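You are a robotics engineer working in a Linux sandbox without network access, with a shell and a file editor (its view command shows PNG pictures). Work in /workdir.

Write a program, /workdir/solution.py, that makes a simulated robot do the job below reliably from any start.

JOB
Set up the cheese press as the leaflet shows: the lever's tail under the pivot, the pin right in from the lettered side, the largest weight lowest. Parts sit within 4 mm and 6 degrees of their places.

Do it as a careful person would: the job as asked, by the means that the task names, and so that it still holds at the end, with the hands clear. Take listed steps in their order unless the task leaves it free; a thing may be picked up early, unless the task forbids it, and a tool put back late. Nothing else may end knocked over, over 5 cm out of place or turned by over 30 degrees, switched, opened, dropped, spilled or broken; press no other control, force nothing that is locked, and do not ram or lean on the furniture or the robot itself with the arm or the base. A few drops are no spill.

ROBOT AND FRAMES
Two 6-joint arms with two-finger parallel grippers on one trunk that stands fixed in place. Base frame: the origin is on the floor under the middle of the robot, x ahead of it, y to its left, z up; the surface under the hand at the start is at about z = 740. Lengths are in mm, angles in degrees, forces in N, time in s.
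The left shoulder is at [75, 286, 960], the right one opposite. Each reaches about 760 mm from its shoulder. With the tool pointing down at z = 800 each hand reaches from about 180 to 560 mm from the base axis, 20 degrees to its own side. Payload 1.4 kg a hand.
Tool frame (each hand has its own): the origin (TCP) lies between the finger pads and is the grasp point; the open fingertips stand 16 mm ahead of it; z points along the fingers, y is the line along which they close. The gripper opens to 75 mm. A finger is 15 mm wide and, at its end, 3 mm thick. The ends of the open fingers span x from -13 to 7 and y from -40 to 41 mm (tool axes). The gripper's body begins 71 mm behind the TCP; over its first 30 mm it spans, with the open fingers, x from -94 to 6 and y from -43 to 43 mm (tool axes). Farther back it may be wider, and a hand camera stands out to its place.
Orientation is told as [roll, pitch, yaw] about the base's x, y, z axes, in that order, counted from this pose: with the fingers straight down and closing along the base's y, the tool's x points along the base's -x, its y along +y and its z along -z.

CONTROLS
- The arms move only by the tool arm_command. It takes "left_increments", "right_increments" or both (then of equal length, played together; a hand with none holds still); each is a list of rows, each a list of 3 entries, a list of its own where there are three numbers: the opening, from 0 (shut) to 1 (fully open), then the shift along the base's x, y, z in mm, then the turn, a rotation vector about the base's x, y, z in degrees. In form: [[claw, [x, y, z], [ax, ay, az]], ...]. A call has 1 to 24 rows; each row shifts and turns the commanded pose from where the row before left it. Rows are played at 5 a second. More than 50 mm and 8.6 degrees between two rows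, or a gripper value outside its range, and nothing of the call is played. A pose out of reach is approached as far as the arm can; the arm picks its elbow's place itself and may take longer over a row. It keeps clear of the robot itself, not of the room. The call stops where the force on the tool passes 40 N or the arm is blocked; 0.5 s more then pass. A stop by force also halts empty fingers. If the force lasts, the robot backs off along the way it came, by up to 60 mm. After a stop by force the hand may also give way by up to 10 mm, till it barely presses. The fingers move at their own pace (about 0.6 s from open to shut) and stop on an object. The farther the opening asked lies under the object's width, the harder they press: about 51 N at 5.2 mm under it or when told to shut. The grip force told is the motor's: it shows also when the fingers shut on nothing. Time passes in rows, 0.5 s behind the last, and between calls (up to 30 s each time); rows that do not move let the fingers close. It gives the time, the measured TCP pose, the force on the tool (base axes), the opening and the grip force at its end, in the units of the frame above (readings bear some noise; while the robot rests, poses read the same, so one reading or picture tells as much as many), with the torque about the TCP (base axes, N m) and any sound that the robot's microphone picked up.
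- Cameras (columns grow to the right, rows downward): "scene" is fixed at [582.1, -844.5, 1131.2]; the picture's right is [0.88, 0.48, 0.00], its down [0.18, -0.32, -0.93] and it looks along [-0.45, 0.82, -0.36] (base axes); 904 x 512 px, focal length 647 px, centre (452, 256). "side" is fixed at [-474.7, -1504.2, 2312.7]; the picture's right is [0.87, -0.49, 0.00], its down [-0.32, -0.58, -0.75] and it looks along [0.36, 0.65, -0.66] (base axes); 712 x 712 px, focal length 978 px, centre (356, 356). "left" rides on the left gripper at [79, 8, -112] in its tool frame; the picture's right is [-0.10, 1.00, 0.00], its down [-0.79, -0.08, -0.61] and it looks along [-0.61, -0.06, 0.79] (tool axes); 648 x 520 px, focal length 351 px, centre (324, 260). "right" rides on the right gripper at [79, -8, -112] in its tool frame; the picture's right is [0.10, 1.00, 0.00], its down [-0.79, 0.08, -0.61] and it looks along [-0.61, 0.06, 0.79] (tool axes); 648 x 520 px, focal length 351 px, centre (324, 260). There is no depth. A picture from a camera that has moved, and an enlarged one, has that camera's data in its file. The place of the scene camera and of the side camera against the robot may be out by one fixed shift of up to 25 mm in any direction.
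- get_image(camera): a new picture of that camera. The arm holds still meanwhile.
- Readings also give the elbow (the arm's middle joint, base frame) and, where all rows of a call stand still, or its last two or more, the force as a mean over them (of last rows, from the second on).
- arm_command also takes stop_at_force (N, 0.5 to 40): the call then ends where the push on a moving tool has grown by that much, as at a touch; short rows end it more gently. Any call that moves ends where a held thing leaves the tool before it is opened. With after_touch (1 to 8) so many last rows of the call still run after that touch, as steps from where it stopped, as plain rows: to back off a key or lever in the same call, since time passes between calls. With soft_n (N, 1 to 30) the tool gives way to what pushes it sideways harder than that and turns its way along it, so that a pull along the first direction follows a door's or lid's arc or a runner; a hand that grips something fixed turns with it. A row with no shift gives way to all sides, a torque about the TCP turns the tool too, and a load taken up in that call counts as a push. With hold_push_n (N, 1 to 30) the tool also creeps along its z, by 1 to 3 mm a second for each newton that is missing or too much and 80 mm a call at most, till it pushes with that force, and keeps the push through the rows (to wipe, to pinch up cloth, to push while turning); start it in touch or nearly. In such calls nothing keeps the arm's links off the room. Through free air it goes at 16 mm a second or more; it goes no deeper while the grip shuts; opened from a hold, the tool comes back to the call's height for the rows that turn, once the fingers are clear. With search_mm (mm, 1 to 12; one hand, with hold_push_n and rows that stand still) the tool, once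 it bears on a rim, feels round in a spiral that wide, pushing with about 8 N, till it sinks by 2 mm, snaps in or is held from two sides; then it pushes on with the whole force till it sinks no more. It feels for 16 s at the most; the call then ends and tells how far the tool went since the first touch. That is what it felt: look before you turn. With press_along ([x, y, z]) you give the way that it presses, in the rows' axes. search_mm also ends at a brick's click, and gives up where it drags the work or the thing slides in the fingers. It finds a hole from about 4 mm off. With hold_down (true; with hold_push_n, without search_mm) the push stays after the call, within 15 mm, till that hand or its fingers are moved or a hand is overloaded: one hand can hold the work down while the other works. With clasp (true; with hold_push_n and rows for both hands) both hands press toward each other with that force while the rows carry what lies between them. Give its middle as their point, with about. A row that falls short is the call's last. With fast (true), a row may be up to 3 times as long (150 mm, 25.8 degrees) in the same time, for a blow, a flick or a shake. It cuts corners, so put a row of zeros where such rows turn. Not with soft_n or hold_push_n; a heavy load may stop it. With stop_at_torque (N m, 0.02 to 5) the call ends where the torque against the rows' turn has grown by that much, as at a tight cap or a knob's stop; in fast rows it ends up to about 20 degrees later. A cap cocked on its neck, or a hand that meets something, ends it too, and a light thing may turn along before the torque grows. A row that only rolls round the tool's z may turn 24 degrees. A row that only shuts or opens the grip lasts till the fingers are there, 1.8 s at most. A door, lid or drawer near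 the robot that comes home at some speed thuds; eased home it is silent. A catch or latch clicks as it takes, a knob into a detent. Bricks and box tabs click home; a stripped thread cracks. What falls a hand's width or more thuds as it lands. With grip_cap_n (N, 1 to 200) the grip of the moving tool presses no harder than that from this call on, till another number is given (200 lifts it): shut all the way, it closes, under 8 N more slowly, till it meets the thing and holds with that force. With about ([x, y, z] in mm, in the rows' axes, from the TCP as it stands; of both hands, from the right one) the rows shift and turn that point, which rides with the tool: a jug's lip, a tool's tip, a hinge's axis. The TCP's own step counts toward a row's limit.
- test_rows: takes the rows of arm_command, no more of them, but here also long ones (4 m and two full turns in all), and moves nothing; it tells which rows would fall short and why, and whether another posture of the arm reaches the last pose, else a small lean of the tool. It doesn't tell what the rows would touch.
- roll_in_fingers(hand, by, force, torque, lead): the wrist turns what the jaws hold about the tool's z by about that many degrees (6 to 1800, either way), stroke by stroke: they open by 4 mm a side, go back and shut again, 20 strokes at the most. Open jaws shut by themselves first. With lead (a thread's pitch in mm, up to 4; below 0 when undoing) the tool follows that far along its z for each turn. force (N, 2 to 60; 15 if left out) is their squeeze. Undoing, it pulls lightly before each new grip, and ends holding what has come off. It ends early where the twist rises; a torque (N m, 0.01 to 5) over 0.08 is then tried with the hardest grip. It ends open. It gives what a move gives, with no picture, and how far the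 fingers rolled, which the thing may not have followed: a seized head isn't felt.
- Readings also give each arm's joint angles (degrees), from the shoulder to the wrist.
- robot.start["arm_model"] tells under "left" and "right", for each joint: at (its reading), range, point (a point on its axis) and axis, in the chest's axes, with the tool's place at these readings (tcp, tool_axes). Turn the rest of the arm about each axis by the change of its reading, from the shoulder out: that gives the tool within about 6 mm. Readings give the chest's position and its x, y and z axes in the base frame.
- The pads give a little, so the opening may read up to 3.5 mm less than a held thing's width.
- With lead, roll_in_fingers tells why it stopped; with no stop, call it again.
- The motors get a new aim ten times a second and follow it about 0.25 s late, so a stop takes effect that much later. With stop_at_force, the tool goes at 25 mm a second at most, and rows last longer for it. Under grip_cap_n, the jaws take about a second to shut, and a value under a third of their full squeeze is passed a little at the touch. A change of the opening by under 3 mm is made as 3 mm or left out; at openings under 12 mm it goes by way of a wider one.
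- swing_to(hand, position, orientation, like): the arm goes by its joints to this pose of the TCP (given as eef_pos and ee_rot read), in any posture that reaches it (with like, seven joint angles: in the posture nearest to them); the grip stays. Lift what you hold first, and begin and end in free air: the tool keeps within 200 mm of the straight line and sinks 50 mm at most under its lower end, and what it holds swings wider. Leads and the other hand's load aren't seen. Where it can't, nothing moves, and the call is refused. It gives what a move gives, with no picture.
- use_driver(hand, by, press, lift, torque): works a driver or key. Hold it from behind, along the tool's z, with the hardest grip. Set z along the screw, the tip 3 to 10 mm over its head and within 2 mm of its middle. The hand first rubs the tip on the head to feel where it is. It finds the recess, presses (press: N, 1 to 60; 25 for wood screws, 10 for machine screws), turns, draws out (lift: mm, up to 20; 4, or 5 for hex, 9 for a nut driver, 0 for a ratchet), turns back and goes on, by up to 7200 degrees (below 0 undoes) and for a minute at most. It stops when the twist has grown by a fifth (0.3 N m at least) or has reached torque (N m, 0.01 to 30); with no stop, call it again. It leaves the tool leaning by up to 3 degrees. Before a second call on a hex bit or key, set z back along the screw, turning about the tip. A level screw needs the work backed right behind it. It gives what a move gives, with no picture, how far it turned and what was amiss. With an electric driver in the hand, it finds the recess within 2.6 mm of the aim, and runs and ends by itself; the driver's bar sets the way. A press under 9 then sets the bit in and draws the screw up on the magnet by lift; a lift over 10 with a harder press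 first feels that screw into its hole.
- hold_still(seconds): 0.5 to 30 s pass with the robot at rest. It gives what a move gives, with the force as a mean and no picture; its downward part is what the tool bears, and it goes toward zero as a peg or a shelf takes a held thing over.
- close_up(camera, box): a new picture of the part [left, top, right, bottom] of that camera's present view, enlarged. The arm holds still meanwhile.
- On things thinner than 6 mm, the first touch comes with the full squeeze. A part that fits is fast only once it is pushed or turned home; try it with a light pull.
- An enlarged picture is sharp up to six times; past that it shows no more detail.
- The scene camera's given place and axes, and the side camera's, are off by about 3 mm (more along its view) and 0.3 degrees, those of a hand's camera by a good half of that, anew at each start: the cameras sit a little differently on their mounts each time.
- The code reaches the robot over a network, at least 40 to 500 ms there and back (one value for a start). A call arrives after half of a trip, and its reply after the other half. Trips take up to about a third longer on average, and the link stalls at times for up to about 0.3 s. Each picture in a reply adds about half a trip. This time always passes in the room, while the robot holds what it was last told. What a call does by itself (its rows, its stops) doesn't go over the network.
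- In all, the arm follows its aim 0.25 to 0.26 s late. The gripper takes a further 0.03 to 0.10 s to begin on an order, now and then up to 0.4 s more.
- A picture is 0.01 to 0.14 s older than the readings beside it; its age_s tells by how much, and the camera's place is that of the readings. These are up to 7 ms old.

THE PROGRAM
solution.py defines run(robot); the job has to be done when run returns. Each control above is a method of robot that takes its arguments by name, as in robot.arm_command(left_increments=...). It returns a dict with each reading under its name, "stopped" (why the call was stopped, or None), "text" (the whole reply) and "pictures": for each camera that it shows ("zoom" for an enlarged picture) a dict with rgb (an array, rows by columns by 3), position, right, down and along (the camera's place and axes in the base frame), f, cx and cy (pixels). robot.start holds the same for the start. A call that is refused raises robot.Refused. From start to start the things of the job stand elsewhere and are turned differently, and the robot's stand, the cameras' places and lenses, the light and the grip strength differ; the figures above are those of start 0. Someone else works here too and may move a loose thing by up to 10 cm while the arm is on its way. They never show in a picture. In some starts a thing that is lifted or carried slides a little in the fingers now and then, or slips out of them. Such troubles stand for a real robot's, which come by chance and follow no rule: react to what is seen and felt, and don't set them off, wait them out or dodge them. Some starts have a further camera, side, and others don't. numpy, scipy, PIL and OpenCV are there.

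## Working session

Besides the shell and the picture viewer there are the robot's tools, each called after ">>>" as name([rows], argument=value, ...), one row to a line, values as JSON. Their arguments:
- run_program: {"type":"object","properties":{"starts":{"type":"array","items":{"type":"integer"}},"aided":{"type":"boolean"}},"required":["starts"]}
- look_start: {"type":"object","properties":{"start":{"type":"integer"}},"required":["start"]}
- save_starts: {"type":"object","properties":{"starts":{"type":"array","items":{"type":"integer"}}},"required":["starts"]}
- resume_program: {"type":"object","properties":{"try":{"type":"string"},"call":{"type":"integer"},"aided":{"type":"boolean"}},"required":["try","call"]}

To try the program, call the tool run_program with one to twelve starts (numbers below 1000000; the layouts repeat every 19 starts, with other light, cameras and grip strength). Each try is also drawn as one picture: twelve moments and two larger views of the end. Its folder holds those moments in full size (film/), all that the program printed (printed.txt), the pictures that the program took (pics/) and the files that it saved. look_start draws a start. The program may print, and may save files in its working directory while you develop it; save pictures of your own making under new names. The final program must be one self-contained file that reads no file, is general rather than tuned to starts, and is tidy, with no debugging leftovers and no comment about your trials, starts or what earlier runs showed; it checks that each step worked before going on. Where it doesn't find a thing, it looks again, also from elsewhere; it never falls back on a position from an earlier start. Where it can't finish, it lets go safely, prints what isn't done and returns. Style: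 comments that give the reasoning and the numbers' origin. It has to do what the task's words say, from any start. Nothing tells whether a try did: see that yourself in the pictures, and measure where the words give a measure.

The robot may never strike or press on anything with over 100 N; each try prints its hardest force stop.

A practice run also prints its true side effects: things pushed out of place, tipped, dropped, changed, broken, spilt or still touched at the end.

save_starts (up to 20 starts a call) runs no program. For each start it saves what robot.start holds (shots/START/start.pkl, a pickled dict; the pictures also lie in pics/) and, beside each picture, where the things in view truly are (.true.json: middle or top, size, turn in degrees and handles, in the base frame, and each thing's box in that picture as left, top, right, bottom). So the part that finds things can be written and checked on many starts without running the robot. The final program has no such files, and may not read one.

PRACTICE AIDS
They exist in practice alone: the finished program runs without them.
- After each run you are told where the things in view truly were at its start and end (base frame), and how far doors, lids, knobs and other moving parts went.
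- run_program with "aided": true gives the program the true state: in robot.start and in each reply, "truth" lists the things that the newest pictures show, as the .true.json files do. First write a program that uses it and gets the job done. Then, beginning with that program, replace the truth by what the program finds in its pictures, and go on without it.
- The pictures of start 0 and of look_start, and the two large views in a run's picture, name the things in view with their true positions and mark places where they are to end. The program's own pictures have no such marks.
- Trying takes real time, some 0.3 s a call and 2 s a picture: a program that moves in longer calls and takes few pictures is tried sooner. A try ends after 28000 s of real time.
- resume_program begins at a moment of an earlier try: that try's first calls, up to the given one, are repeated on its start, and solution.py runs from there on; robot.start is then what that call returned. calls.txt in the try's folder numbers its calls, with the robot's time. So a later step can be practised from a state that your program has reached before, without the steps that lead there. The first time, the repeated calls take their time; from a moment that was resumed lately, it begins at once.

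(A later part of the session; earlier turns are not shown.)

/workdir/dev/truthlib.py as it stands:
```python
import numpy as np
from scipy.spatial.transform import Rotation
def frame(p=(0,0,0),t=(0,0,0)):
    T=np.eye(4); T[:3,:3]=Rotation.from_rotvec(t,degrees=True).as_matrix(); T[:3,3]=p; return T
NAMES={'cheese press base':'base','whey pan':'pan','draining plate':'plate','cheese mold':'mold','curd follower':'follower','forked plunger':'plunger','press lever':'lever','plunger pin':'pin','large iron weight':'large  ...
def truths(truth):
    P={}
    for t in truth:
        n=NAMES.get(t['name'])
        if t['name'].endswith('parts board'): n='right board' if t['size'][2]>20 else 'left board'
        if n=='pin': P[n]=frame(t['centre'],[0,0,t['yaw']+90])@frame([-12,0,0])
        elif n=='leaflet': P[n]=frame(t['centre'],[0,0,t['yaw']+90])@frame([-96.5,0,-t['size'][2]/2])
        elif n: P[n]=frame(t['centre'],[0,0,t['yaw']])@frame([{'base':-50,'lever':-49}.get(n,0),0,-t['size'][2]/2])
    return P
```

View /workdir/m.png

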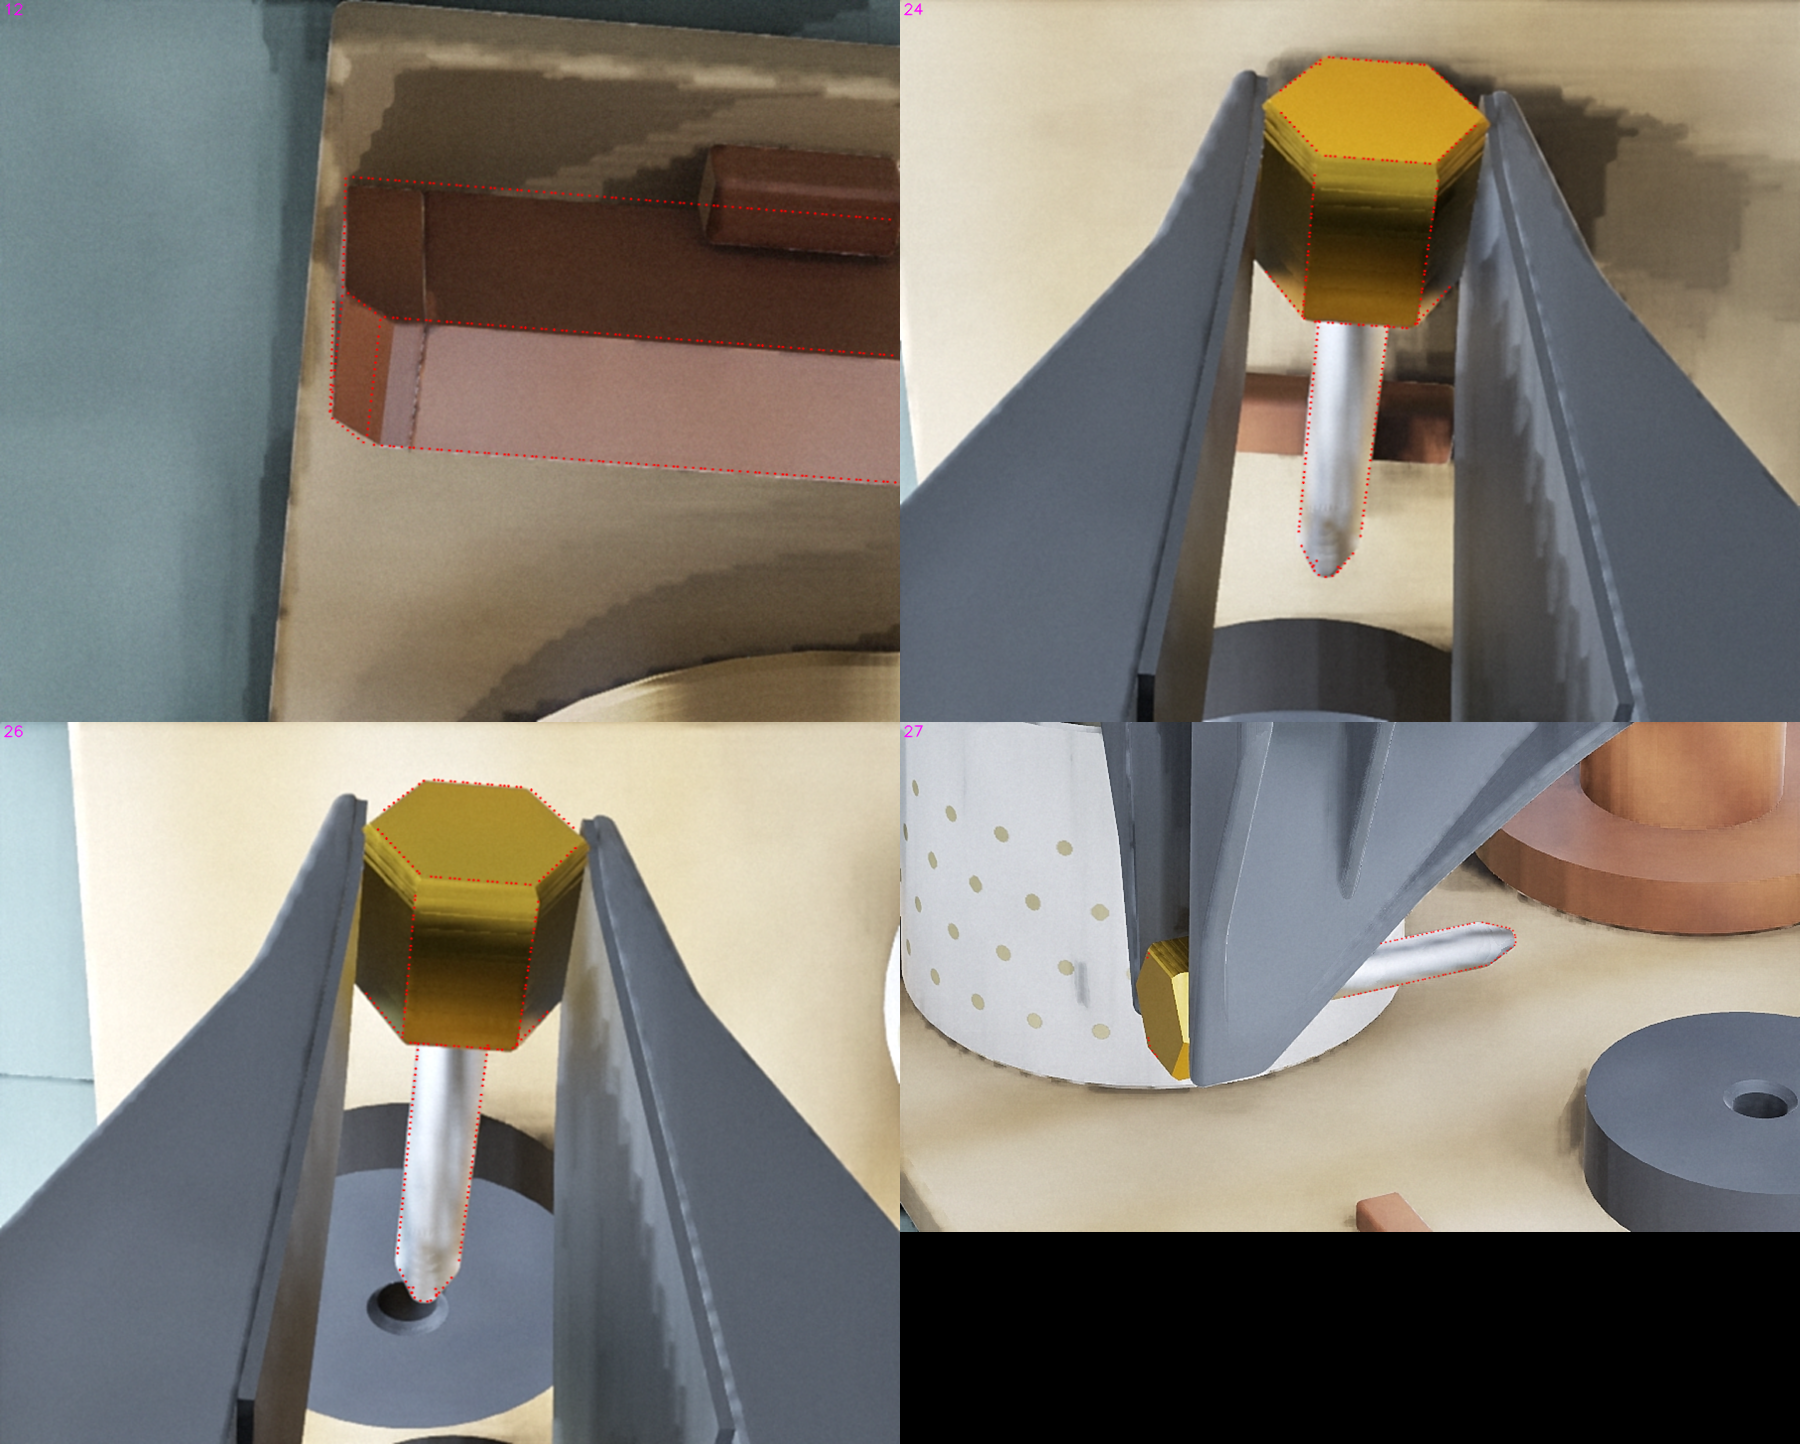

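```bash
cd /workdir; wc -l src/*.py solution.py dev/hooks.py; cat dev/res.txt; ls runs | tail -30
```

```text
   265 src/a_geometry.py
   174 src/b_models.py
    75 src/c_chain.py
   198 src/d_view.py
   193 src/e_belief.py
   153 src/f_world.py
   195 src/g_press.py
   174 src/h_planner.py
    81 src/i_arm.py
   430 src/j_job.py
  2049 solution.py
   109 dev/hooks.py
  4096 total
017_start9 24 pan
007_start3
008_start3
009_start5
009_start9
010_start14
010_start5
010_start7
010_start9
011_start2
011_start5
011_start9
012_start2
012_start5
012_start9
013_start2
013_start9
014_start7
015_start4
015_start5
015_start7
015_start9
016_start4
016_start7
016_start9
017_start4
017_start5
017_start7
017_start9
018_start9
019_start9
```

```bash
cd /workdir; cat src/j_job.py
```

```text
# ----------------------------------------------------------------------------------------- the job

class Job:
    # Tool poses (x, y, z, lean, yaw) from which the left hand sees its half of the table; the right hand
    # takes their mirror images.  They pass over the press's post and short of the leaflet.
    LOOKOUTS = [(330, 300, 1020, 15, 0), (400, 440, 1005, 0, -75), (440, 290, 1000, 0, -90), (400, 150, 1000, 0, -100)]
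    PARKING = (260, 430, 1000, 0, 0)
    TROUBLES = 10   # so many things may go wrong with one part before the job is given up
    JAMS = 7        # so often a part is led to the same hole in one go
    # How a held part may slip from one picture to the next: most easily by pivoting between the pads.
    SLIP = spread([0.3, 0.2, 0.3], [0.25, 0.6, 0.25])
    # How far a touch may move a part in the press against the one below: a third of its play.
    PLAY = {**dict.fromkeys(ORDER, spread([0.4, 0.4, 0.05], [0.1, 0.1, 0.4])),
            'plunger': spread([0.3, 0.3, 0.5], [0.7, 0.7, 1.0]), 'lever': spread([0.3, 0.3, 0.15], [0.5, 0.7, 1.0])}

    def __init__(self, robot):
        self.robot, self.world = robot, World(robot.start)
        self.planner = Planner(self.world)
        self.arms = {hand: Arm(robot, self.world, hand) for hand in HANDS}
        self.parked, self.lost, self.done = set(), set(), []
        self.hand = 'left'      # the hand at work
        self.held = None        # its grip, if it holds a part
        self.close = False      # whether it is down among the things
        self.lead = ORIGIN      # how far its aim has run ahead of the part since that last moved freely
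        self.view = None        # the last picture
        self.mends = 8          # how often parts may still be put right that were in their places once

    @property
    def arm(self):
        return self.arms[self.hand]

    # Getting about

    @staticmethod
    def lookout(hand, x, y, z, lean, yaw):
        return frame([x, HANDS[hand] * y, z], rot(HANDS[hand] * yaw * Z) @ rot(-lean * Y) @ DOWN)

    def park(self, hand):
        if hand not in self.parked:
            way = self.planner.way(hand, self.lookout(hand, *self.PARKING), 75)
            self.arms[hand].opening = 75
            self.arms[hand].travel(way)
            self.parked.add(hand)

    def go_to(self, hand, tool, opening, load=None, short=0):
        """Travel to a tool pose, or stop so far short of it, with the other arm out of the way."""
        for other in HANDS.keys() - {hand}:
            self.park(other)
        self.hand = hand
        self.parked.discard(hand)
        way = self.planner.way(hand, tool, opening, load)
        while short and len(way) > 1 and norm(self.world.flange(hand, way[-1])[:3, 3] - tool[:3, 3]) < short:
            back = way[-2] - way[-1]
            way = way[:-1] if norm(back) < 2 else np.vstack([way[:-1], way[-1] + unit(back)])
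        self.arm.opening = 0 if load else opening
        self.arm.travel(way)

    # Looking

    def picture(self, camera):
        self.view = View(camera, self.robot.get_image(camera=camera)['pictures'][camera], self.world.posture)
        return self.view

    def survey(self):
        """Look over the table with both hands, and find everything on it."""
        world, views = self.world, {hand: [] for hand in HANDS}
        for hand in reversed(HANDS):
            for lookout in self.LOOKOUTS:
                self.go_to(hand, self.lookout(hand, *lookout), 75)
                views[hand].append(self.picture(hand))
                world.support(self.view, hand, 0)   # the fingers tell how the camera sits
        self.park('left')
        left, right = views['left'] + views['right'], views['right'] + views['left']
        scene, now = self.picture('scene'), world.posture
        # Large plain things come first and put the arms right.  Then the boards tell where the rest can lie.
        stages = [((8, 3), [('mold', right), ('follower', right), ('pan', left), ('plate', left), ('lever', left)]),
                  ((0.5, 0.1), [('base', right[3::-1] + left[:4]), ('right board', right[:4]), ('left board', left[:4])]),
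                  ((2, 2), [(name, right) for name in (*WEIGHTS, 'pin', 'plunger', 'holder')]),
                  ((0.5, 0.1), [('leaflet', [scene] + left[::-1])])]
        halves = {'right board': ((120, -640), (820, 0)), 'left board': ((120, 0), (820, 640))}
        for doubt, wanted in stages:
            for name, pictures in wanted:
                if not world.find(name, pictures, searches(name, doubt, halves.get(name, EVERYWHERE))):
                    self.lost.add(name)
            for view in right + [scene]:
                world.study(view)
        world.assume(now)
        self.planner.fixtures += [(shape, world.pose(name)) for name, shape in RESTS.items() if name in world.mean]

    def look(self, name=None):
        """Take a picture with the hand at work; gives the fits.  The named part may have shifted a little."""
        if name:
            self.world.loosen(name, spread(0.3, 0.3))
        return self.world.study(self.picture(self.hand))

    def zoom(self, camera, point, reach):
        """Take an enlarged picture that reaches so far to either side of a point; gives the fits."""
        whole = self.robot.start['pictures'][camera]
        point = apply(inv(self.world.pose(camera + ' camera')), point)
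        size, scale = np.array(whole['rgb'].shape[1::-1]), whole['f'] / max(point[2], 1)
        half = size * np.clip(reach * scale / size[0], 1 / 12, 1 / 2)
        centre = np.clip(point[:2] * scale + [whole['cx'], whole['cy']], half, size - half)
        reply = self.robot.close_up(camera=camera, box=np.r_[centre - half, centre + half].round().astype(int).tolist())
        self.view = View(camera, reply['pictures']['zoom'], self.world.posture)
        return self.world.study(self.view)

    def glance(self, name):
        """Look at a thing and its surroundings with the scene camera, which sees them from another side."""
        return self.zoom('scene', apply(self.world.pose(name), SHAPES[name].middle), SHAPES[name].radius + 110)

    def seen(self, fits, name, doubt=spread(6, 8), about=None):
        """Whether the last picture shows the thing, if need be somewhat off its place."""
        if name in fits and fits[name].taken:
            return True
        twin = self.world.copy()
        twin.loosen(name, doubt, about)
        if not twin.support(self.view, name, 0.1):
            return False
        vars(self.world).update(vars(twin))
        return True

    def searches_near(self, name):
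        """Someone may move a thing by 100 mm.  One that was dropped may also lie on the press, up to its top."""
        place = self.world.pose(name)[:2, 3]
        if name == 'base':
            return searches(name, (0.5, 0.1), (place - 130, place + 130))
        found, axis = searches(name, (3, 4), (place - 150, place + 150)), self.world.pose('base')[:2, 3]
        if norm(place - axis) < 130:
            top = max([0] + [self.world.pose(part)[2, 3] + SHAPES[part].skin[:, 2].max() - TABLE for part in self.done])
            for level in np.arange(top, 30, -25):
                found += searches(name, (12, 6), (axis - 60, axis + 60), level)
        return found

    def locate(self, name):
        """Find a thing anew: near its last place from where the hand is, then from the lookouts, then anywhere."""
        world, known = self.world, name in self.world.mean
        near = self.searches_near(name) if known else []
        place = world.pose(name)[:3, 3] if known else np.array([400, 0, TABLE])

        def aside(entry):
            camera = self.lookout(entry[0], *entry[1]) @ world.mean[entry[0] + ' camera']
            return -unit(apply(inv(camera), place))[2] + 0.3 * (entry[0] != self.hand)

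        views = []
        for hand, lookout in [(self.hand, None)] + sorted(((hand, pose) for hand in HANDS for pose in self.LOOKOUTS), key=aside):
            if lookout:
                self.go_to(hand, self.lookout(hand, *lookout), 75)
            self.look()
            views.insert(0, self.view)
            if len(views) < 5 and world.find(name, views, near, world.SURE / (1 + len(views)), 1):
                break
        else:
            if not world.find(name, views, searches(name, (0.5, 0.1) if name == 'base' else (3, 4))):
                raise Failure(f'the {name} is nowhere to be seen')
        self.lost.discard(name)

    def lose(self, name, why):
        self.lost.add(name)
        raise Failure(f'the {name} {why}')

    # Leading a held part

    def tool_for(self, name, pose):
        """Where the tool has to be for the part that it holds to have this pose."""
        return pose @ inv(self.world.relative(name, self.hand)[0])

    def miss(self, name, stop):
        """The shift of the stop's point and the turn that would bring the part there, in the stop's axes."""
        return difference(inv(stop.pose) @ self.world.pose(name) @ frame(stop.point), frame(stop.point))

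    def excess(self, name, stop):
        """By how much the part is farther from a stop than it may be; to be past it is no fault."""
        miss = self.miss(name, stop)
        shift = miss[:3] - max(0, miss[:3] @ stop.out) * stop.out
        return max(*(abs(shift) - stop.slack), norm(miss[3:]) - 2.5)

    def station(self, name):
        """The number of the stop on its way home at which a part is; 0 if it is not in the press."""
        route = route_home(self.world, name, turn_now(self.world, name))
        gaps = [norm(self.miss(name, stop)) for stop in route]
        return np.argmin(gaps) if min(gaps) < 15 else 0

    def shake(self, name):
        """Allow for what a touch may have done to the parts in the press other than this one."""
        world = self.world
        for part in self.done:
            if part != name:
                world.loosen(part, self.PLAY[part])
        if 'lever' in self.done and name != 'lever':
            # However the plunger moves, the lever's tail stays in the slot and under the pivot.
            tail = np.array([[0, 1, 0, 0, 0, np.radians(PIVOT[0])], [0, 0, 1, 0, -np.radians(PIVOT[0]), 0]])
            world.update('lever', 'base', frame((PIN_HEIGHT - 12) * Z), tail, np.array([0, 0.6]), np.eye(2) * 0.7 ** 2)

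    def watch(self, name, touch=False, point=None):
        """Look at the held part, and at a point of it more closely if it is one of the small parts; gives the fits."""
        world = self.world
        world.loosen(name, self.SLIP * (4 if touch else 1), PAD)
        if touch:
            self.shake(name)
        fits = self.look()
        if not self.seen(fits, name, 10 ** 2 * self.SLIP, PAD):
            self.seen(fits, name, 25 ** 2 * self.SLIP, PAD)
        if point is not None and ORDER.index(name) >= ORDER.index('plunger'):
            self.zoom(self.hand, apply(world.pose(name), point), 60)
        return fits

    def step(self, name, stop, least=0, most=np.inf):
        """Move the held part towards a stop, advancing by no less and no more than so much.

        The joints stick and slip, so small corrections overshoot: they are made only in part.
        """
        change = self.miss(name, stop)
        ahead = -change[:3] @ stop.out
        across = change[:3] + ahead * stop.out
        change[:3] = across - unit(across) * min(0.3 * norm(across), 0.5) - np.clip(ahead, least, most) * stop.out
        change[3:] -= unit(change[3:]) * min(norm(change[3:]), 0.4)
        now = inv(stop.pose) @ self.world.pose(name) @ frame(stop.point)
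        aim = stop.pose @ nudged(now, change)
        self.arm.glide(self.tool_for(name, aim @ frame(-stop.point)))
        self.watch(name, stop.tight or least < 0, stop.point)
        self.lead = self.lead + aim[:3, 3] - apply(self.world.pose(name), stop.point)

    def relax(self):
        """Take back the aim's lead, with which the arm presses like a spring."""
        lead, self.lead = self.lead, ORIGIN
        if norm(lead) > 3:
            self.arm.send([np.r_[-lead / 3, ORIGIN]] * 3)

    def reach(self, name, aim):
        """Bring the held part to the stop that aim() gives; False if something holds it up.

        Friction in the joints takes up 2.5 mm of lead.  Each mm more presses with 2.5 N from above, and with a
        fraction of that from the side.  The force readings bear up to 7 N of friction, so they are only a last guard.
        """
        for tries in range(5):
            self.step(name, aim(), most=3 if tries and aim().tight else np.inf)
            if norm(self.arm.force * [0.6, 0.6, 1]) > 14:
                return False
            if self.excess(name, aim()) < 0 or aim().tight and norm(self.lead * [0.3, 0.3, 1]) > 5.5:
                break
        return self.excess(name, aim()) < 1.5

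    def retreat(self, name, route, index, first):
        """Lead the held part back from before one stop to an earlier one.  If it sticks, it can be left there."""
        self.relax()
        for back in range(index - 1, first - 1, -1):
            for tries in range(4):
                if self.miss(name, route()[back])[:3] @ route()[back].out < 2.5:
                    break
                self.step(name, route()[back], least=-np.inf)
            else:
                if route()[back].tight:
                    self.let_go(name, SUPPORTS[name])
                    raise Failure(f'the {name} sticks')
        self.lead = ORIGIN

    def feed(self, name, route, index=1):
        """Lead the held part through the stops of route(), which follows what the pictures show.

        Where it is held up, it goes back and tries again, ever farther to one side or another.  Just short
        of its seat it is better let go: then it lines itself up, and can be pushed on with a new grip.
        """
        tight, jams, aside = [stop.tight for stop in route()], 0, ORIGIN

        def aim():
            stop = route()[index]
            return stop._replace(pose=stop.pose @ frame(aside * (stop.out == 0)))

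        while index < len(tight):
            if self.reach(name, aim) or index == len(tight) - 1:
                if tight[index]:
                    aside = ORIGIN
                else:
                    self.lead = ORIGIN
                if tight[index + 1:index + 3] == [False, True]:
                    self.glance(name)
                index += 1
                continue
            jams += 1
            if jams == self.JAMS:
                raise Failure(f'the {name} does not go in')
            aside = 0.35 * (jams - 1) * np.cos(2.4 * jams + np.array([0, np.pi / 2, 0]))
            gate = max(i for i in range(1, index + 1) if not tight[i])
            first = gate if gate == 1 or tight[gate - 1] else gate - 1
            self.retreat(name, route, index, first)
            index = first

    # The steps with one part

    def take(self, name, whim):
        """Go to a part, steering by sight, and grip it."""
        world, plan = self.world, self.planner.choose(name, whim=whim)
        grip, opening = plan.grip, opening_to_take(plan.grip.width)
        world.relabel(name, plan.likeness)
        self.go_to(plan.hand, backed(world.pose(name) @ grip.pose, HOVER), opening)
        for distance in (22, 0, 0, 0):
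            if not self.seen(self.look(name), name):
                self.lose(name, 'is not where it was')
            tool = backed(world.pose(name) @ grip.pose, distance)
            if norm(world.pose(self.hand)[:3, 3] - tool[:3, 3]) < 1.5:
                break
            self.close = True
            self.arm.glide(tool)
        width = self.arm.grip(0)
        if abs(width - grip.width + 1) > 5:
            self.arm.grip(opening)
            raise Failure(f'the fingers missed the {name}')
        self.held, self.arm.gripped, self.lead = grip, width, ORIGIN
        world.attach(name, self.hand)
        world.loosen(name, spread([1, 1.5, 1], [2.5, 2, 2.5]), PAD)

    def bring(self, name, home):
        """Carry the held part to its place, or to where it is to be put down, and let go."""
        world = self.world
        grip = self.held._replace(pose=world.relative(self.hand, name)[0])
        plan = self.planner.choose(name, (self.hand, grip), home)

        def route():
            return route_home(world, name, plan.pose) if plan.home else route_down(plan.pose)

        if plan.home:
            # Before going down to the press, see that nobody has moved it.
            self.go_to(self.hand, self.tool_for(name, route()[0].pose), grip.width, name, 110)
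            if not self.seen(self.watch(name), 'base', spread(3, 1)) and not self.seen(self.glance('base'), 'base', spread(3, 1)):
                self.lose('base', 'has moved')
        self.go_to(self.hand, self.tool_for(name, route()[0].pose), grip.width, name)
        self.close, self.lead = True, ORIGIN
        self.watch(name, point=route()[0].point)
        self.feed(name, route)
        self.let_go(name, SUPPORTS[name] if plan.home else None)

    def push_on(self, name):
        """Ease back a held part that is in the press already, and lead it home from there."""
        self.watch(name, touch=True)
        index, route = self.station(name), partial(route_home, self.world, name, turn_now(self.world, name))
        if index:
            self.retreat(name, route, index, index - 1)
            self.feed(name, route, max(index - 1, 1))
            self.let_go(name, SUPPORTS[name])

    def let_go(self, name, support):
        self.relax()
        width, self.held = self.held.width, None
        self.world.attach(name, support)
        self.world.loosen(name, spread(0.8, 1.5))
        self.arm.grip(opening_to_leave(width))
        if support:
            self.shake(name)

    def back_off(self, name):
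        """Bring the hand into free air, with the part if it holds it, and see where the part is."""
        world = self.world
        if self.held and not self.arm.holds():
            self.held, self.arm.gripped = None, 0.0
            world.attach(name, None)
            self.lost.add(name)
        if not self.close:
            return
        if self.held and self.station(name):
            self.retreat(name, partial(route_home, world, name, turn_now(world, name)), self.station(name) + 1, 1)
        self.close = False
        tools = np.array([backed(world.pose(self.hand), rise) for rise in (HOVER, 30, 15, 0)])
        self.arm.glide(tools[np.isfinite(self.planner.strain(self.hand, tools)[0]).argmax()])
        if self.held:
            self.watch(name)
        elif name not in self.lost:
            near = self.seen(self.look(name), name)
            if not self.seen(self.glance(name), name, spread(0, 0) if near else spread(6, 8)) and not near:
                self.lose(name, 'is not where it was left')

    def install(self, name):
        """Take a part to its place.  Whatever goes wrong, go on from what is then seen and felt."""
        world, troubles, takes, fits = self.world, 0, 0, 0
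        while troubles < self.TROUBLES and takes < self.TROUBLES:
            try:
                self.back_off(name)
                for thing in ('base', name):
                    if thing in self.lost:
                        self.locate(thing)
                if self.held:
                    fits += 1
                    self.bring(name, home=fits < 3)
                elif at_home(world, name):
                    return self.accept(name)
                else:
                    self.mend(ORDER[:ORDER.index(name)])
                    takes, fits = takes + 1, 0
                    self.take(name, whim=max(0, takes - 2))
                    if self.station(name):
                        self.push_on(name)
            except Failure as trouble:
                troubles, self.close, self.lead = troubles + 1, True, ORIGIN
                print(f'{name}: {trouble}')
        raise Failure(f'the {name} would not go to its place')

    def mend(self, parts):
        """Put right what later steps have pushed out of line.  A pinned plunger is moved by way of the lever."""
        for part in ('lever', 'pin') if 'pin' in self.done else ('plunger', 'lever'):
            if part in parts and self.mends and not at_home(self.world, part):
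                self.mends -= 1
                self.install(part)

    def accept(self, name):
        """A part in the stack stands level on the one below and within its gap, which sharpens the belief."""
        world = self.world
        world.attach(name, SUPPORTS[name])
        if name in STACK:
            below, height, _, gap = STACK[name]
            rise = height - (STACK[below][1] if below in STACK else 0)
            seat = frame(rise * Z, yaw_of(world.mean[name]) * Z)
            world.constrain(name, below, seat, [0.6 * gap, 0.6 * gap, 0.3], [0.3, 0.3, 90])
        if name not in self.done:
            self.done.append(name)

    def work(self):
        for name in ORDER:
            if name not in self.done:
                self.install(name)
        self.mend(ORDER)
        for hand in HANDS:
            self.park(hand)


def run(robot):
    job = Job(robot)
    try:
        job.survey()
        job.work()
    except Failure as trouble:
        print(f'Not done: {", ".join(name for name in ORDER if name not in job.done)} ({trouble})')
```

```bash
cd /workdir; cat src/g_press.py src/i_arm.py; cat dev/hooks.py
```

```text
# --------------------------------------------------------------------------- grips and places of the parts

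ORDER = ('pan', 'plate', 'mold', 'follower', 'plunger', 'lever', 'pin', *WEIGHTS)     # the leaflet's steps
# The stack on the press's axis: what a part sits in, the height of its foot over the table, how deep it
# goes in, and the gap round it.
STACK = {'pan': ('base', 22, 9, 1.0), 'plate': ('pan', 26.5, 14, 1.5), 'mold': ('plate', 31.6, 15.5, 1.3),
         'follower': ('mold', 76.4, 23.5, 1.0), 'plunger': ('follower', 88.7, 24, 0.5)}
PIVOT = np.array([-83.0, 0, 0])     # under the pivot, in the base's axes
AXIS = np.array([0.7, 0, 0])        # the stack is kept a little away from the post, where the lever has no room to spare
HOLE = np.array([0, 0, 62.0])       # the middle of the plunger's holes, in its axes
PIN_HEIGHT = STACK['plunger'][1] + HOLE[2]
PAD = np.array([-2.0, 0, 9])        # the middle of the finger pads, in the tool's axes
TIPS = np.array([[5.3, 0, 15.8], [-5.6, 0, 15.8]])
HOVER = 48.0                        # from so far the fingertips clear the top of any part by 10 mm

SUPPORTS = {**{name: STACK[name][0] for name in STACK}, 'lever': 'plunger', 'pin': 'plunger', **dict.fromkeys(WEIGHTS, 'lever')}

Grip = namedtuple('Grip', 'pose width cost firm')   # the tool's pose in the part's axes; firm enough to fit it by?


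def pinches(place, closing, width, cost=0.0, leans=(-15, 0, 12, 22, 30, 37, 43, 48, 55), firm=True):
    """Grips whose fingertips come down to a place: either way round, and leaning more or less to reach far."""
    grips = []
    for y in (closing, -closing):
        for lean in leans:
            axes = np.transpose([np.cross(y, -Z), y, -Z]) @ rot(-lean * Y)
            depth = ((TIPS - PAD) @ axes[2]).min()
            grips.append(Grip(frame(place - depth * Z - axes @ PAD, axes), width, cost + (lean / 40) ** 2, firm))
    return grips


# Wide parts are taken by their wall.  The lever balances near x = 55, and the pin must be held far back
# on its head if the fingers are not to meet the plunger first.
GRIPS = {'pan': pinches([0, 60.6, 6.5], Y, 3.2), 'plate': pinches([0, 49.5, 10], Y, 3),
         'mold': pinches([0, 44.85, 52], Y, 3.7), 'follower': pinches([0, 0, 18], Y, 40),
         'plunger': pinches([0, 0, 48], Y, 34) + pinches([0, 0, 40], X, 28, 0.7),
         'lever': [grip for x in (40, 55, 70, 85, 100, 115) for grip in pinches([x, 0, 10], Y, 16, ((x - 55) / 35) ** 2)],
         'pin': [grip for x in (-9, -12, -15, -18) for grip in pinches([x, 0, -6], Y, 20.8, ((x + 9) / 7) ** 2)],
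         **{name: pinches([0, 0, 2.5], Y, 2 * radius) for name, radius in WEIGHTS.items()}}
# A part that has fallen over is taken with the hand leaning one way, and stands once it leans the other way.
# The lever then has only its spike to offer.
RIGHTING = (-55, -48, -42, 62, 70)
GRIPS['mold'] += pinches([0, 44.85, 52], Y, 3.7, 0, RIGHTING)
GRIPS['plunger'] += pinches([0, 0, 48], Y, 34, 0, RIGHTING) + pinches([0, 0, 40], X, 28, 0.7, RIGHTING)
GRIPS['lever'] += pinches([SPIKE, 0, 42], X, 8, 4, (55, *RIGHTING), False)


def opening_to_take(width):
    return min(75, width + 18)


def opening_to_leave(width):
    """A finger outside the plate's wall has only 4 mm of room in the pan."""
    return min(75, width + (6 if width < 10 else 12))


def backed(tools, distance):
    """Tool poses drawn back from a grip: upwards, as far as the plane between the fingers allows."""
    y, z = tools[..., :3, 1], tools[..., :3, 2]
    tools = tools.copy()
    tools[..., :3, 3] += distance * unit(Z - y * y[..., 2:] - 0.05 * z)
    return tools


def likenesses(name):
    """Turns after which a part looks the same."""
    if name == 'pin':
        return hinge(np.zeros(3), X, np.arange(0, 360, 60))
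    return spin(np.arange(0, 360, 15 if name in ROUND else 180 if name == 'plunger' else 360))


def liberties(name):
    """Turns that do not matter once a part is in its place, and what each costs."""
    if name == 'pin':
        rolls = np.arange(-45, 46, 15)
        return hinge(np.zeros(3), X, rolls), abs(rolls) / 15
    return likenesses(name), np.zeros(len(likenesses(name)))


# A part passes its stops in turn, moving against `out`.  It leaves one when its leading point is within the
# slack along each of the stop's axes.  At a tight stop it may be in touch, and must not be pushed for long.
Stop = namedtuple('Stop', 'pose point out slack tight')
LOOSE = 4.0     # slack in a direction in which the part is guided anyway


def approach(seat, depth, gap, point=ORIGIN, out=Z):
    """Stops on a straight way to the mouth of a hole of this depth, with this gap across.

    The steps shrink towards the mouth, which gives the arm's error time to die down.
    """
    gate = 0.55 + 0.4 * np.asarray(gap)
    return [Stop(seat @ frame((depth + distance) * out), point, out, np.where(out, along, gate + more), False)
            for distance, more, along in ((20, 7, 8), (11, 2.5, 3), (6, 1, 2.5), (2.5, 0, 1.6))]


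def entry(seat, depth, point=ORIGIN, out=Z):
    """Stops within the hole, so close that a jam brings no more than some 20 N; the last lies 1 mm too deep."""
    return [Stop(seat @ frame(distance * out), point, out, np.where(out, 2.4, LOOSE), True)
            for distance in spaced(depth - 6, -1, 9)]


def drawn(place, target, most):
    """The place moved towards a target, by so much at the most."""
    return place + unit(target - place) * min(norm(target - place), most)


def route_stack(world, name):
    """A part goes in on the axis of the one below.  Then it is drawn to the press's, or the gaps would add up."""
    below, height, depth, gap = STACK[name]
    place = world.relative(below, 'base')[0][:3, 3] * [1, 1, 0]
    mouth, inside, seat = (world.pose('base') @ frame(drawn(place, AXIS, most) + Z * height)
                           for most in (0.2 * gap, 2.5, np.inf))
    last = Stop(seat @ frame(-Z), HOLE * (name == 'plunger'), Z, np.array([1.3, 1.3, 2.4]), True)
    return [*approach(mouth, depth, gap), *entry(inside, depth)[:-1], last]


def route_weight(world, name):
    """Once it is on the spike, a weight draws the lever towards the middle of the press."""
    height = 26 + 14 * list(WEIGHTS).index(name)
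    seat = world.pose('lever') @ frame([SPIKE, 0, height])
    aside = np.clip(apply(inv(world.pose('base')), seat[:3, 3])[1], -1.5, 1.5)
    return approach(seat, 74 - height, 2.0) + entry(seat @ frame(Z - aside * Y), 73 - height)


def fork_of(world):
    """The middle of the plunger's holes as a pose in the base's axes, with x pointing away from the post."""
    plunger = world.relative('plunger', 'base')[0]
    return plunger @ frame(HOLE, 180 * (plunger[0, 0] < 0) * Z)


def route_lever(world, name):
    """The lever drops into the fork with its tail short of the post, and slides under the pivot tail down.

    Raised by 7 mm and dipping by 7 degrees, it clears both the pivot and the fork's floor by over 4 mm, so it
    does not drag the plunger along.  Then it levels out in the middle of the press with the holes in line.
    """
    fork = fork_of(world)
    place = fork[:3, 3].clip([-0.3, -np.inf, 0], [2.6, np.inf, np.inf])    # the slot's back wall stops it at -1

    def lever(hole, yaw, shift, dip):
        return world.pose('base') @ frame(hole, yaw * Z) @ frame(shift, -dip * Y) @ frame(-12 * Z)

    above = lever(fork[:3, 3], yaw_of(fork), [35, 0, 11], 0)
    slot = lever(place, angle_about(Z, X, place - PIVOT), [3, 0, 7], 7)
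    centred, tail, middle = [place[0], 0, PIN_HEIGHT], np.array([-97, 0, 12]), np.array([70, 0, 12])
    return [*approach(above, 15, [8, 0.7, 0], -35 * X), *entry(above, 15, -35 * X),
            *approach(slot, 24, [0, 1, 4], tail, X)[2:], *entry(slot, 24, tail, X),
            Stop(lever(centred, 0, 4 * Z, 3.5), middle, Z, np.array([0.8, 1.3, 2.4]), False),
            Stop(lever(centred, 0, -Z, 0), middle, Z, np.array([1.1, 1.3, 2.4]), True)]


def route_pin(world, name):
    """The pin is aimed at the plunger's hole.

    Inside, the light plunger follows the pin wherever that strays, so the aim then lies half way to where
    the lever's hole is when all stands level.  The last push brings the head hard against the fork.
    """
    fork, tip = fork_of(world), 42 * X
    place = np.array([np.clip(world.relative('lever', 'base')[0][0, 3], -0.5, 2), fork[1, 3], PIN_HEIGHT])
    level = frame(place, angle_about(Z, X, place - PIVOT) * Z)
    mouth, seat = (world.pose('base') @ between(fork, level, share) @ frame(-17 * Y, 90 * Z) for share in (0.2, 0.5))
    last = Stop(seat @ frame(2.5 * X), tip, -X, np.array([3.6, LOOSE, LOOSE]), True)
    return [*approach(mouth, 42, 1.5, tip, -X), *entry(seat, 42, tip, -X)[:-2], last]


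def route_home(world, name, turn=UPRIGHT):
    """The stops by which a part goes to its place as the press stands now, turned by one of its liberties."""
    route = {'lever': route_lever, 'pin': route_pin}.get(name, route_stack if name in STACK else route_weight)
    return [stop._replace(pose=stop.pose @ turn) for stop in route(world, name)]


def turn_now(world, name):
    """The liberty that is nearest to the way in which a part is turned at present."""
    turns = liberties(name)[0]
    return turns[norm(rotvec(inv(route_home(world, name)[-1].pose @ turns) @ world.pose(name))).argmin()]


def route_down(spot):
    """The stops by which a part is put down in the open."""
    return [Stop(raised(spot, height), ORIGIN, Z, np.array([8, 8, slack]), height < 0)
            for height, slack in ((25, 8), (5, 3), (-1, 2.0))]


def at_home(world, name):
    """Whether a part is well within the 4 mm and 6 degrees that the job allows.

    The pin's taper finds the lever's hole from 3 mm off, so lever and plunger must be nearer along the lever.
    Across it, the spike strays 1.7 times as far as the middle of the lever.
    """
    stop = route_home(world, name)[-1]
    pose = inv(stop.pose @ frame((stop.slack @ abs(stop.out) - 1.3) * stop.out)) @ world.pose(name)
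    allowed = {'plunger': (1.9, 3, 3), 'lever': (1.7, 1.8, 3), 'pin': (2.3, 3.3, 3.3)}.get(name, (3.3, 3.3, 3))
    axes = [2] if name in ROUND else [0] if name == 'pin' else [0, 2]
    near = norm((apply(pose, stop.point) - stop.point) / allowed) < 1
    return near and abs(pose[axes, axes]).min() > np.cos(np.radians(5))
# ------------------------------------------------------------------------------------------ motion

class Arm:
    """Moves one arm.

    The tool rests some millimetres off its aim and strays by about half a millimetre with each move.
    So every move is a change from the present readings, and a fine one is repeated until it is good.
    """
    QUICK, GENTLE = 34.0, 6.0   # greatest steps of a row, in mm; 5.5 mm count as a degree, as in a row's limits

    def __init__(self, robot, world, hand):
        self.robot, self.world, self.hand = robot, world, hand
        self.opening = 75.0     # what the fingers are told
        self.gripped = 0.0      # what they read when they took hold of a part
        self.force = ORIGIN     # on the tool, as last read

    def gap(self):
        return self.world.posture[self.hand][1]

    def holds(self):
        """Whether the fingers still stand about as far apart as when they took hold."""
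        return self.gap() > 0.8 * self.gripped - 1.5

    def send(self, steps):
        rows = [[self.opening / 75, step[:3].tolist(), step[3:].tolist()] for step in np.array(steps)]
        reply = self.robot.arm_command(**{self.hand + '_increments': rows})
        short = any('out of reach' in key for key in reply)
        if short:
            self.recall(reply)
        self.world.assume(self.world.posture_of(reply))
        self.force = np.array(reply[self.hand + '_wrist_force'])
        if short or reply['stopped']:
            raise Failure(f"the {self.hand} arm stopped short ({reply['stopped'] or 'out of reach'})")
        if not self.holds():
            raise Failure(f'the {self.hand} hand has lost its hold')

    def recall(self, reply):
        """Bring an aim that is out of reach back to the tool; otherwise each later call would end at its first row."""
        place, turn, joints = (list(reply[self.hand + key]) for key in ('_eef_pos', '_ee_rot', '_joint angles'))
        try:
            reply.update(self.robot.swing_to(hand=self.hand, position=place, orientation=turn, like=joints))
        except self.robot.Refused as refusal:
            print(f'The {self.hand} arm stays at its limit: {refusal}')

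    def follow(self, legs, pace):
        """Go along lines of joint readings, easing in and out of each, and let the arm come to rest."""
        def steps_of(joints):
            tools = self.world.chains[self.hand].tool(joints)
            return np.array([difference(a, b) for a, b in zip(tools, tools[1:])])

        calls = [[]]
        for leg in legs:
            steps = steps_of(leg)
            rows = np.pi / 2 * len(steps) * max(norm(steps[:, :3]).max(), 5.5 * norm(steps[:, 3:]).max()) / pace
            pieces = int(rows // 19) + 1    # a call has 24 rows at the most
            eased = (1 - np.cos(np.linspace(0, np.pi, int(rows / pieces) + 3))) / 2
            for piece in range(pieces if rows > 0.01 else 0):
                shares = (piece + eased) / pieces * len(steps)
                if len(calls[-1]) + len(eased) > 22:
                    calls.append([])
                calls[-1].extend(steps_of(np.transpose([np.interp(shares, range(len(leg)), joint) for joint in leg.T])))
        calls[-1].extend(np.zeros((2, 6)))
        for steps in calls:
            self.send(steps)

    def travel(self, way):
        self.follow([np.linspace(a, b, 5) for a, b in zip(way, way[1:])], self.QUICK)

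    def glide(self, tool):
        """Move the tool gently in a straight line, as far as the joints allow."""
        chain = self.world.chains[self.hand]
        line = np.array([between(self.world.pose(self.hand), tool, share) for share in np.linspace(0, 1, 7)])
        self.follow([self.world.joints_for(self.hand, line)[0].clip(chain.low + 1, chain.high - 1)], self.GENTLE)

    def grip(self, opening):
        """Move the fingers; gives the opening that they come to."""
        self.opening, self.gripped = opening, 0.0
        self.send(np.zeros((4, 6)))
        return self.gap()


# ---- development hooks (not part of the final program)
import pickle as _pk, time as _tm, sys as _sy
_sy.path.insert(0, '/workdir/dev')
from truthlib import truths as _truths
np.set_printoptions(suppress=True, precision=1, linewidth=200)
_LIMIT, _SECONDS = 330, 3300
_LOG = open('log.txt', 'w'); _REC = open('rec.pkl', 'wb'); _T0 = _tm.time(); _S = {'t': 0, 'n': 0, 'truth': {}, 'pic': None, 'calls': 0}
def _log(*a): print('%4.0f %5.1f c%d' % (_tm.time() - _T0, _S['t'], _S['calls']), *a, file=_LOG, flush=True)
def _rec(*a): _pk.dump(a, _REC); _REC.flush()
class _Robot:
    def __init__(s, r, start=None): s.r = r; s.start = start or r.start; s.Refused = r.Refused; _rec('start', {k: v for k, v in s.start.items()})
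    def __getattr__(s, k):
        def call(**kw):
            rep = getattr(s.r, k)(**kw); _S['t'] = rep.get('t', _S['t']); _S['calls'] += 1
            if 'truth' in rep: _S['truth'].update(_truths(rep['truth']))
            if rep.get('pictures'):
                p = dict(list(rep['pictures'].values())[0]); p['rgb'] = cv2.imencode('.png', p['rgb'])[1]; _S['n'] += 1
                _rec('pic', _S['n'], kw, p, dict(_S['truth']))
            else:
                _rec('call', k, kw, {a: b for a, b in rep.items() if a not in ('pictures', 'truth')})
                if rep['stopped'] or any('out of reach' in a for a in rep): _log('STOP', rep['stopped'], [(a, rep[a]) for a in rep if 'reach' in a or 'eef_pos' in a or 'wrist_force' in a])
            _S['rep'] = rep if not rep.get('pictures') else _S.get('rep')
            return rep
        return call
def _state(w): return {k: getattr(w, k) for k in ('mean', 'parent', 'slot', 'cov', 'posture')}
def _wrap(cls, name, before=None, after=None):
    f = getattr(cls, name)
    def g(s, *a, **k):
        x = before(s, *a, **k) if before else None
        try: r = f(s, *a, **k)
        except Failure as e: _log('FAIL in', name, e); raise
        if after: after(s, r, x, *a, **k)
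        return r
    setattr(cls, name, g)
def _short(n): return n.split()[0][:5] + ('B' if 'board' in n else '')
def _fits(r): return ' '.join(f"{_short(n)}:{f.quality:.2f}{'' if f.taken else '!'}" for n, f in r.items())
_wrap(Job, 'look', lambda s, *a: _rec('state', _S['n'] + 1, _state(s.world), a), lambda s, r, x, *a: _log('look#%d' % _S['n'], s.hand[0], _fits(r)))
_wrap(Job, 'zoom', lambda s, *a: _rec('state', _S['n'] + 1, _state(s.world), a), lambda s, r, x, *a: _log('zoom#%d' % _S['n'], a[0][0], _fits(r)))
_wrap(Job, 'glance', None, lambda s, r, x, n: _log('   glanced', _vs(s, n)))
_wrap(Job, 'seen', None, lambda s, r, x, fits, n, *a: None if n in fits and fits[n].taken else _log('   wide', n, '%.1f' % np.sqrt(a[0][0, 0] if a else 36), r))
def _vs(s, name):
    T = _S['truth']
    if name not in T or 'base' not in T or 'base' not in s.world.mean: return ''
    t, e = (inv(T['base']) @ T[name])[:3, 3] - [0, 0, .5], s.world.relative(name, 'base')[0][:3, 3]
    return 'true %s est-true %s' % (t, e - t)
def _after_step(s, r, x, name, stop, **k):
    _S['steps'] = _S.get('steps', 0) + 1
    if _S['steps'] > _LIMIT or _tm.time() - _T0 > _SECONDS: raise SystemError('dev limit')
    _log('   step', 'b' if 'least' in k else 'T' if stop.tight else 'f', 'was', x[:3], 'miss', s.miss(name, stop), 'ex %.1f' % s.excess(name, stop), 'lead', s.lead, _vs(s, name), 'F', _S['rep'].get(s.hand + '_wrist_force'))
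_wrap(Job, 'step', lambda s, name, stop, **k: s.miss(name, stop), _after_step)
_wrap(Arm, 'grip', None, lambda s, r, x, o: _log(' grip', o, '->', r))
_wrap(Planner, 'choose', None, lambda s, p, x, n, *a, **k: _log('PLAN', n, p.hand, 'cost %.1f' % p.cost, 'home' if p.home else 'down %s' % p.pose[:3, 3], 'pad', apply(p.grip.pose, PAD), 'lean %.0f' % np.degrees(np.arcsin(-p.grip.pose[2, 0]))))
_wrap(Planner, 'way', None, None)
_wrap(World, 'find', None, lambda s, r, x, n, *a, **k: _log('find', n, r, (s.pose(n)[:3, 3], 'tilt %.0f' % tilt_of(s.pose(n))) if r else '', _S['truth'][n][:3, 3] if n in _S['truth'] else ''))
_wrap(Job, 'take', lambda s, n, **k: _log('== take', n), None)
_wrap(Job, 'locate', lambda s, n, **k: _log('== locate', n), None)
_wrap(Job, 'back_off', None, None)
_wrap(Job, 'push_on', lambda s, n: _log('== push', n, s.station(n)), lambda s, r, x, n: _log('   LEFT', n, _vs(s, n)))
_wrap(Job, 'retreat', lambda s, n, r, *a: _log('   retreat', *a), None)
_wrap(Job, 'work', None, lambda s, r, x: [_log('FINAL', n, _vs(s, n)) for n in ORDER])
_wrap(Job, 'bring', lambda s, n, **k: _log('== bring', n), lambda s, r, x, n, **k: _log('   LEFT', n, _vs(s, n)))
_wrap(Job, 'accept', lambda s, n: _log('   HOME', n, _vs(s, n), 'turn', rotvec(s.world.relative(n, 'base')[0])), None)
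_run = run
def run(robot):
    try: _run(_Robot(robot))
    except Exception:
        import traceback; _log('CRASH', traceback.format_exc()); print('CRASH')
    finally: _log('END')

def _restore(robot):
    """dev only: rebuild the Job from an earlier try's record (dev/res.txt lists: run call)"""
    def records(run):
        out = []
        with open(f'/workdir/runs/{run}/rec.pkl', 'rb') as f:
            while True:
                try: out.append(_pk.load(f))
                except (EOFError, _pk.UnpicklingError): return out
    best = None
    for line in open('/workdir/dev/res.txt'):
        run, call = line.split()[:2]; call = int(call); R = records(run); start = R[0][1]
        n = start.get('_calls', 0); state = rep = None; T = {}; pics = start.get('_pics', 0)
        for r in R:
            if r[0] in ('call', 'pic'):
                if n == call: break
                n += 1
                if r[0] == 'call': rep = r[3]
                else: T = r[4]; pics = r[1]
            if r[0] == 'state': state = r[2]
        if state is None: state = next(r[2] for r in R if r[0] == 'state')
        rests = start.get('_rests') or {k: next(r[2] for r in R if r[0] == 'state')['mean'][k] for k in RESTS}
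        d = abs(rep['t'] - robot.start.get('t', rep['t'])) + sum(norm(np.subtract(rep[k], robot.start[k])) for k in ('left_eef_pos', 'right_eef_pos'))
        if best is None or d < best[0]: best = d, run, call, start, state, rep, T, pics, rests, line.split()[2:]
    d, run, call, start, state, rep, T, pics, rests, words = best
    now = robot.start; start = dict(start, _calls=call, _pics=pics, _rests=rests); _S.update(calls=call, n=pics, truth=dict(T), rep=rep)
    job = Job(_Robot(robot, start)); w = job.world; job.planner.fixtures += [(RESTS[k], p) for k, p in rests.items()]; vars(w).update(copy.deepcopy(state)); w.assume(w.posture_of(now))
    job.done = list(ORDER[:[n.split()[0] for n in ORDER].index(words[0])])
    for name in job.done: w.attach(name, SUPPORTS[name])
    job.hand = max(HANDS, key=lambda h: norm(w.pose(h)[:3, 3] - job.lookout(h, *job.PARKING)[:3, 3])); job.parked = HANDS.keys() - {job.hand}
    for h in HANDS: job.arms[h].opening = now[h + '_opening']
    _log('RESUMED', run, call, 'mismatch %.1f' % d, job.hand, job.done)
    return job
def run(robot):
    try:
        if 'arm_model' in robot.start and robot.start['t'] < 1: _run(_Robot(robot))
        else: _go(_restore(robot))
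    except Exception:
        import traceback; _log('CRASH', traceback.format_exc()); print('CRASH')
    finally: _log('END')
def _go(job): job.work()
```

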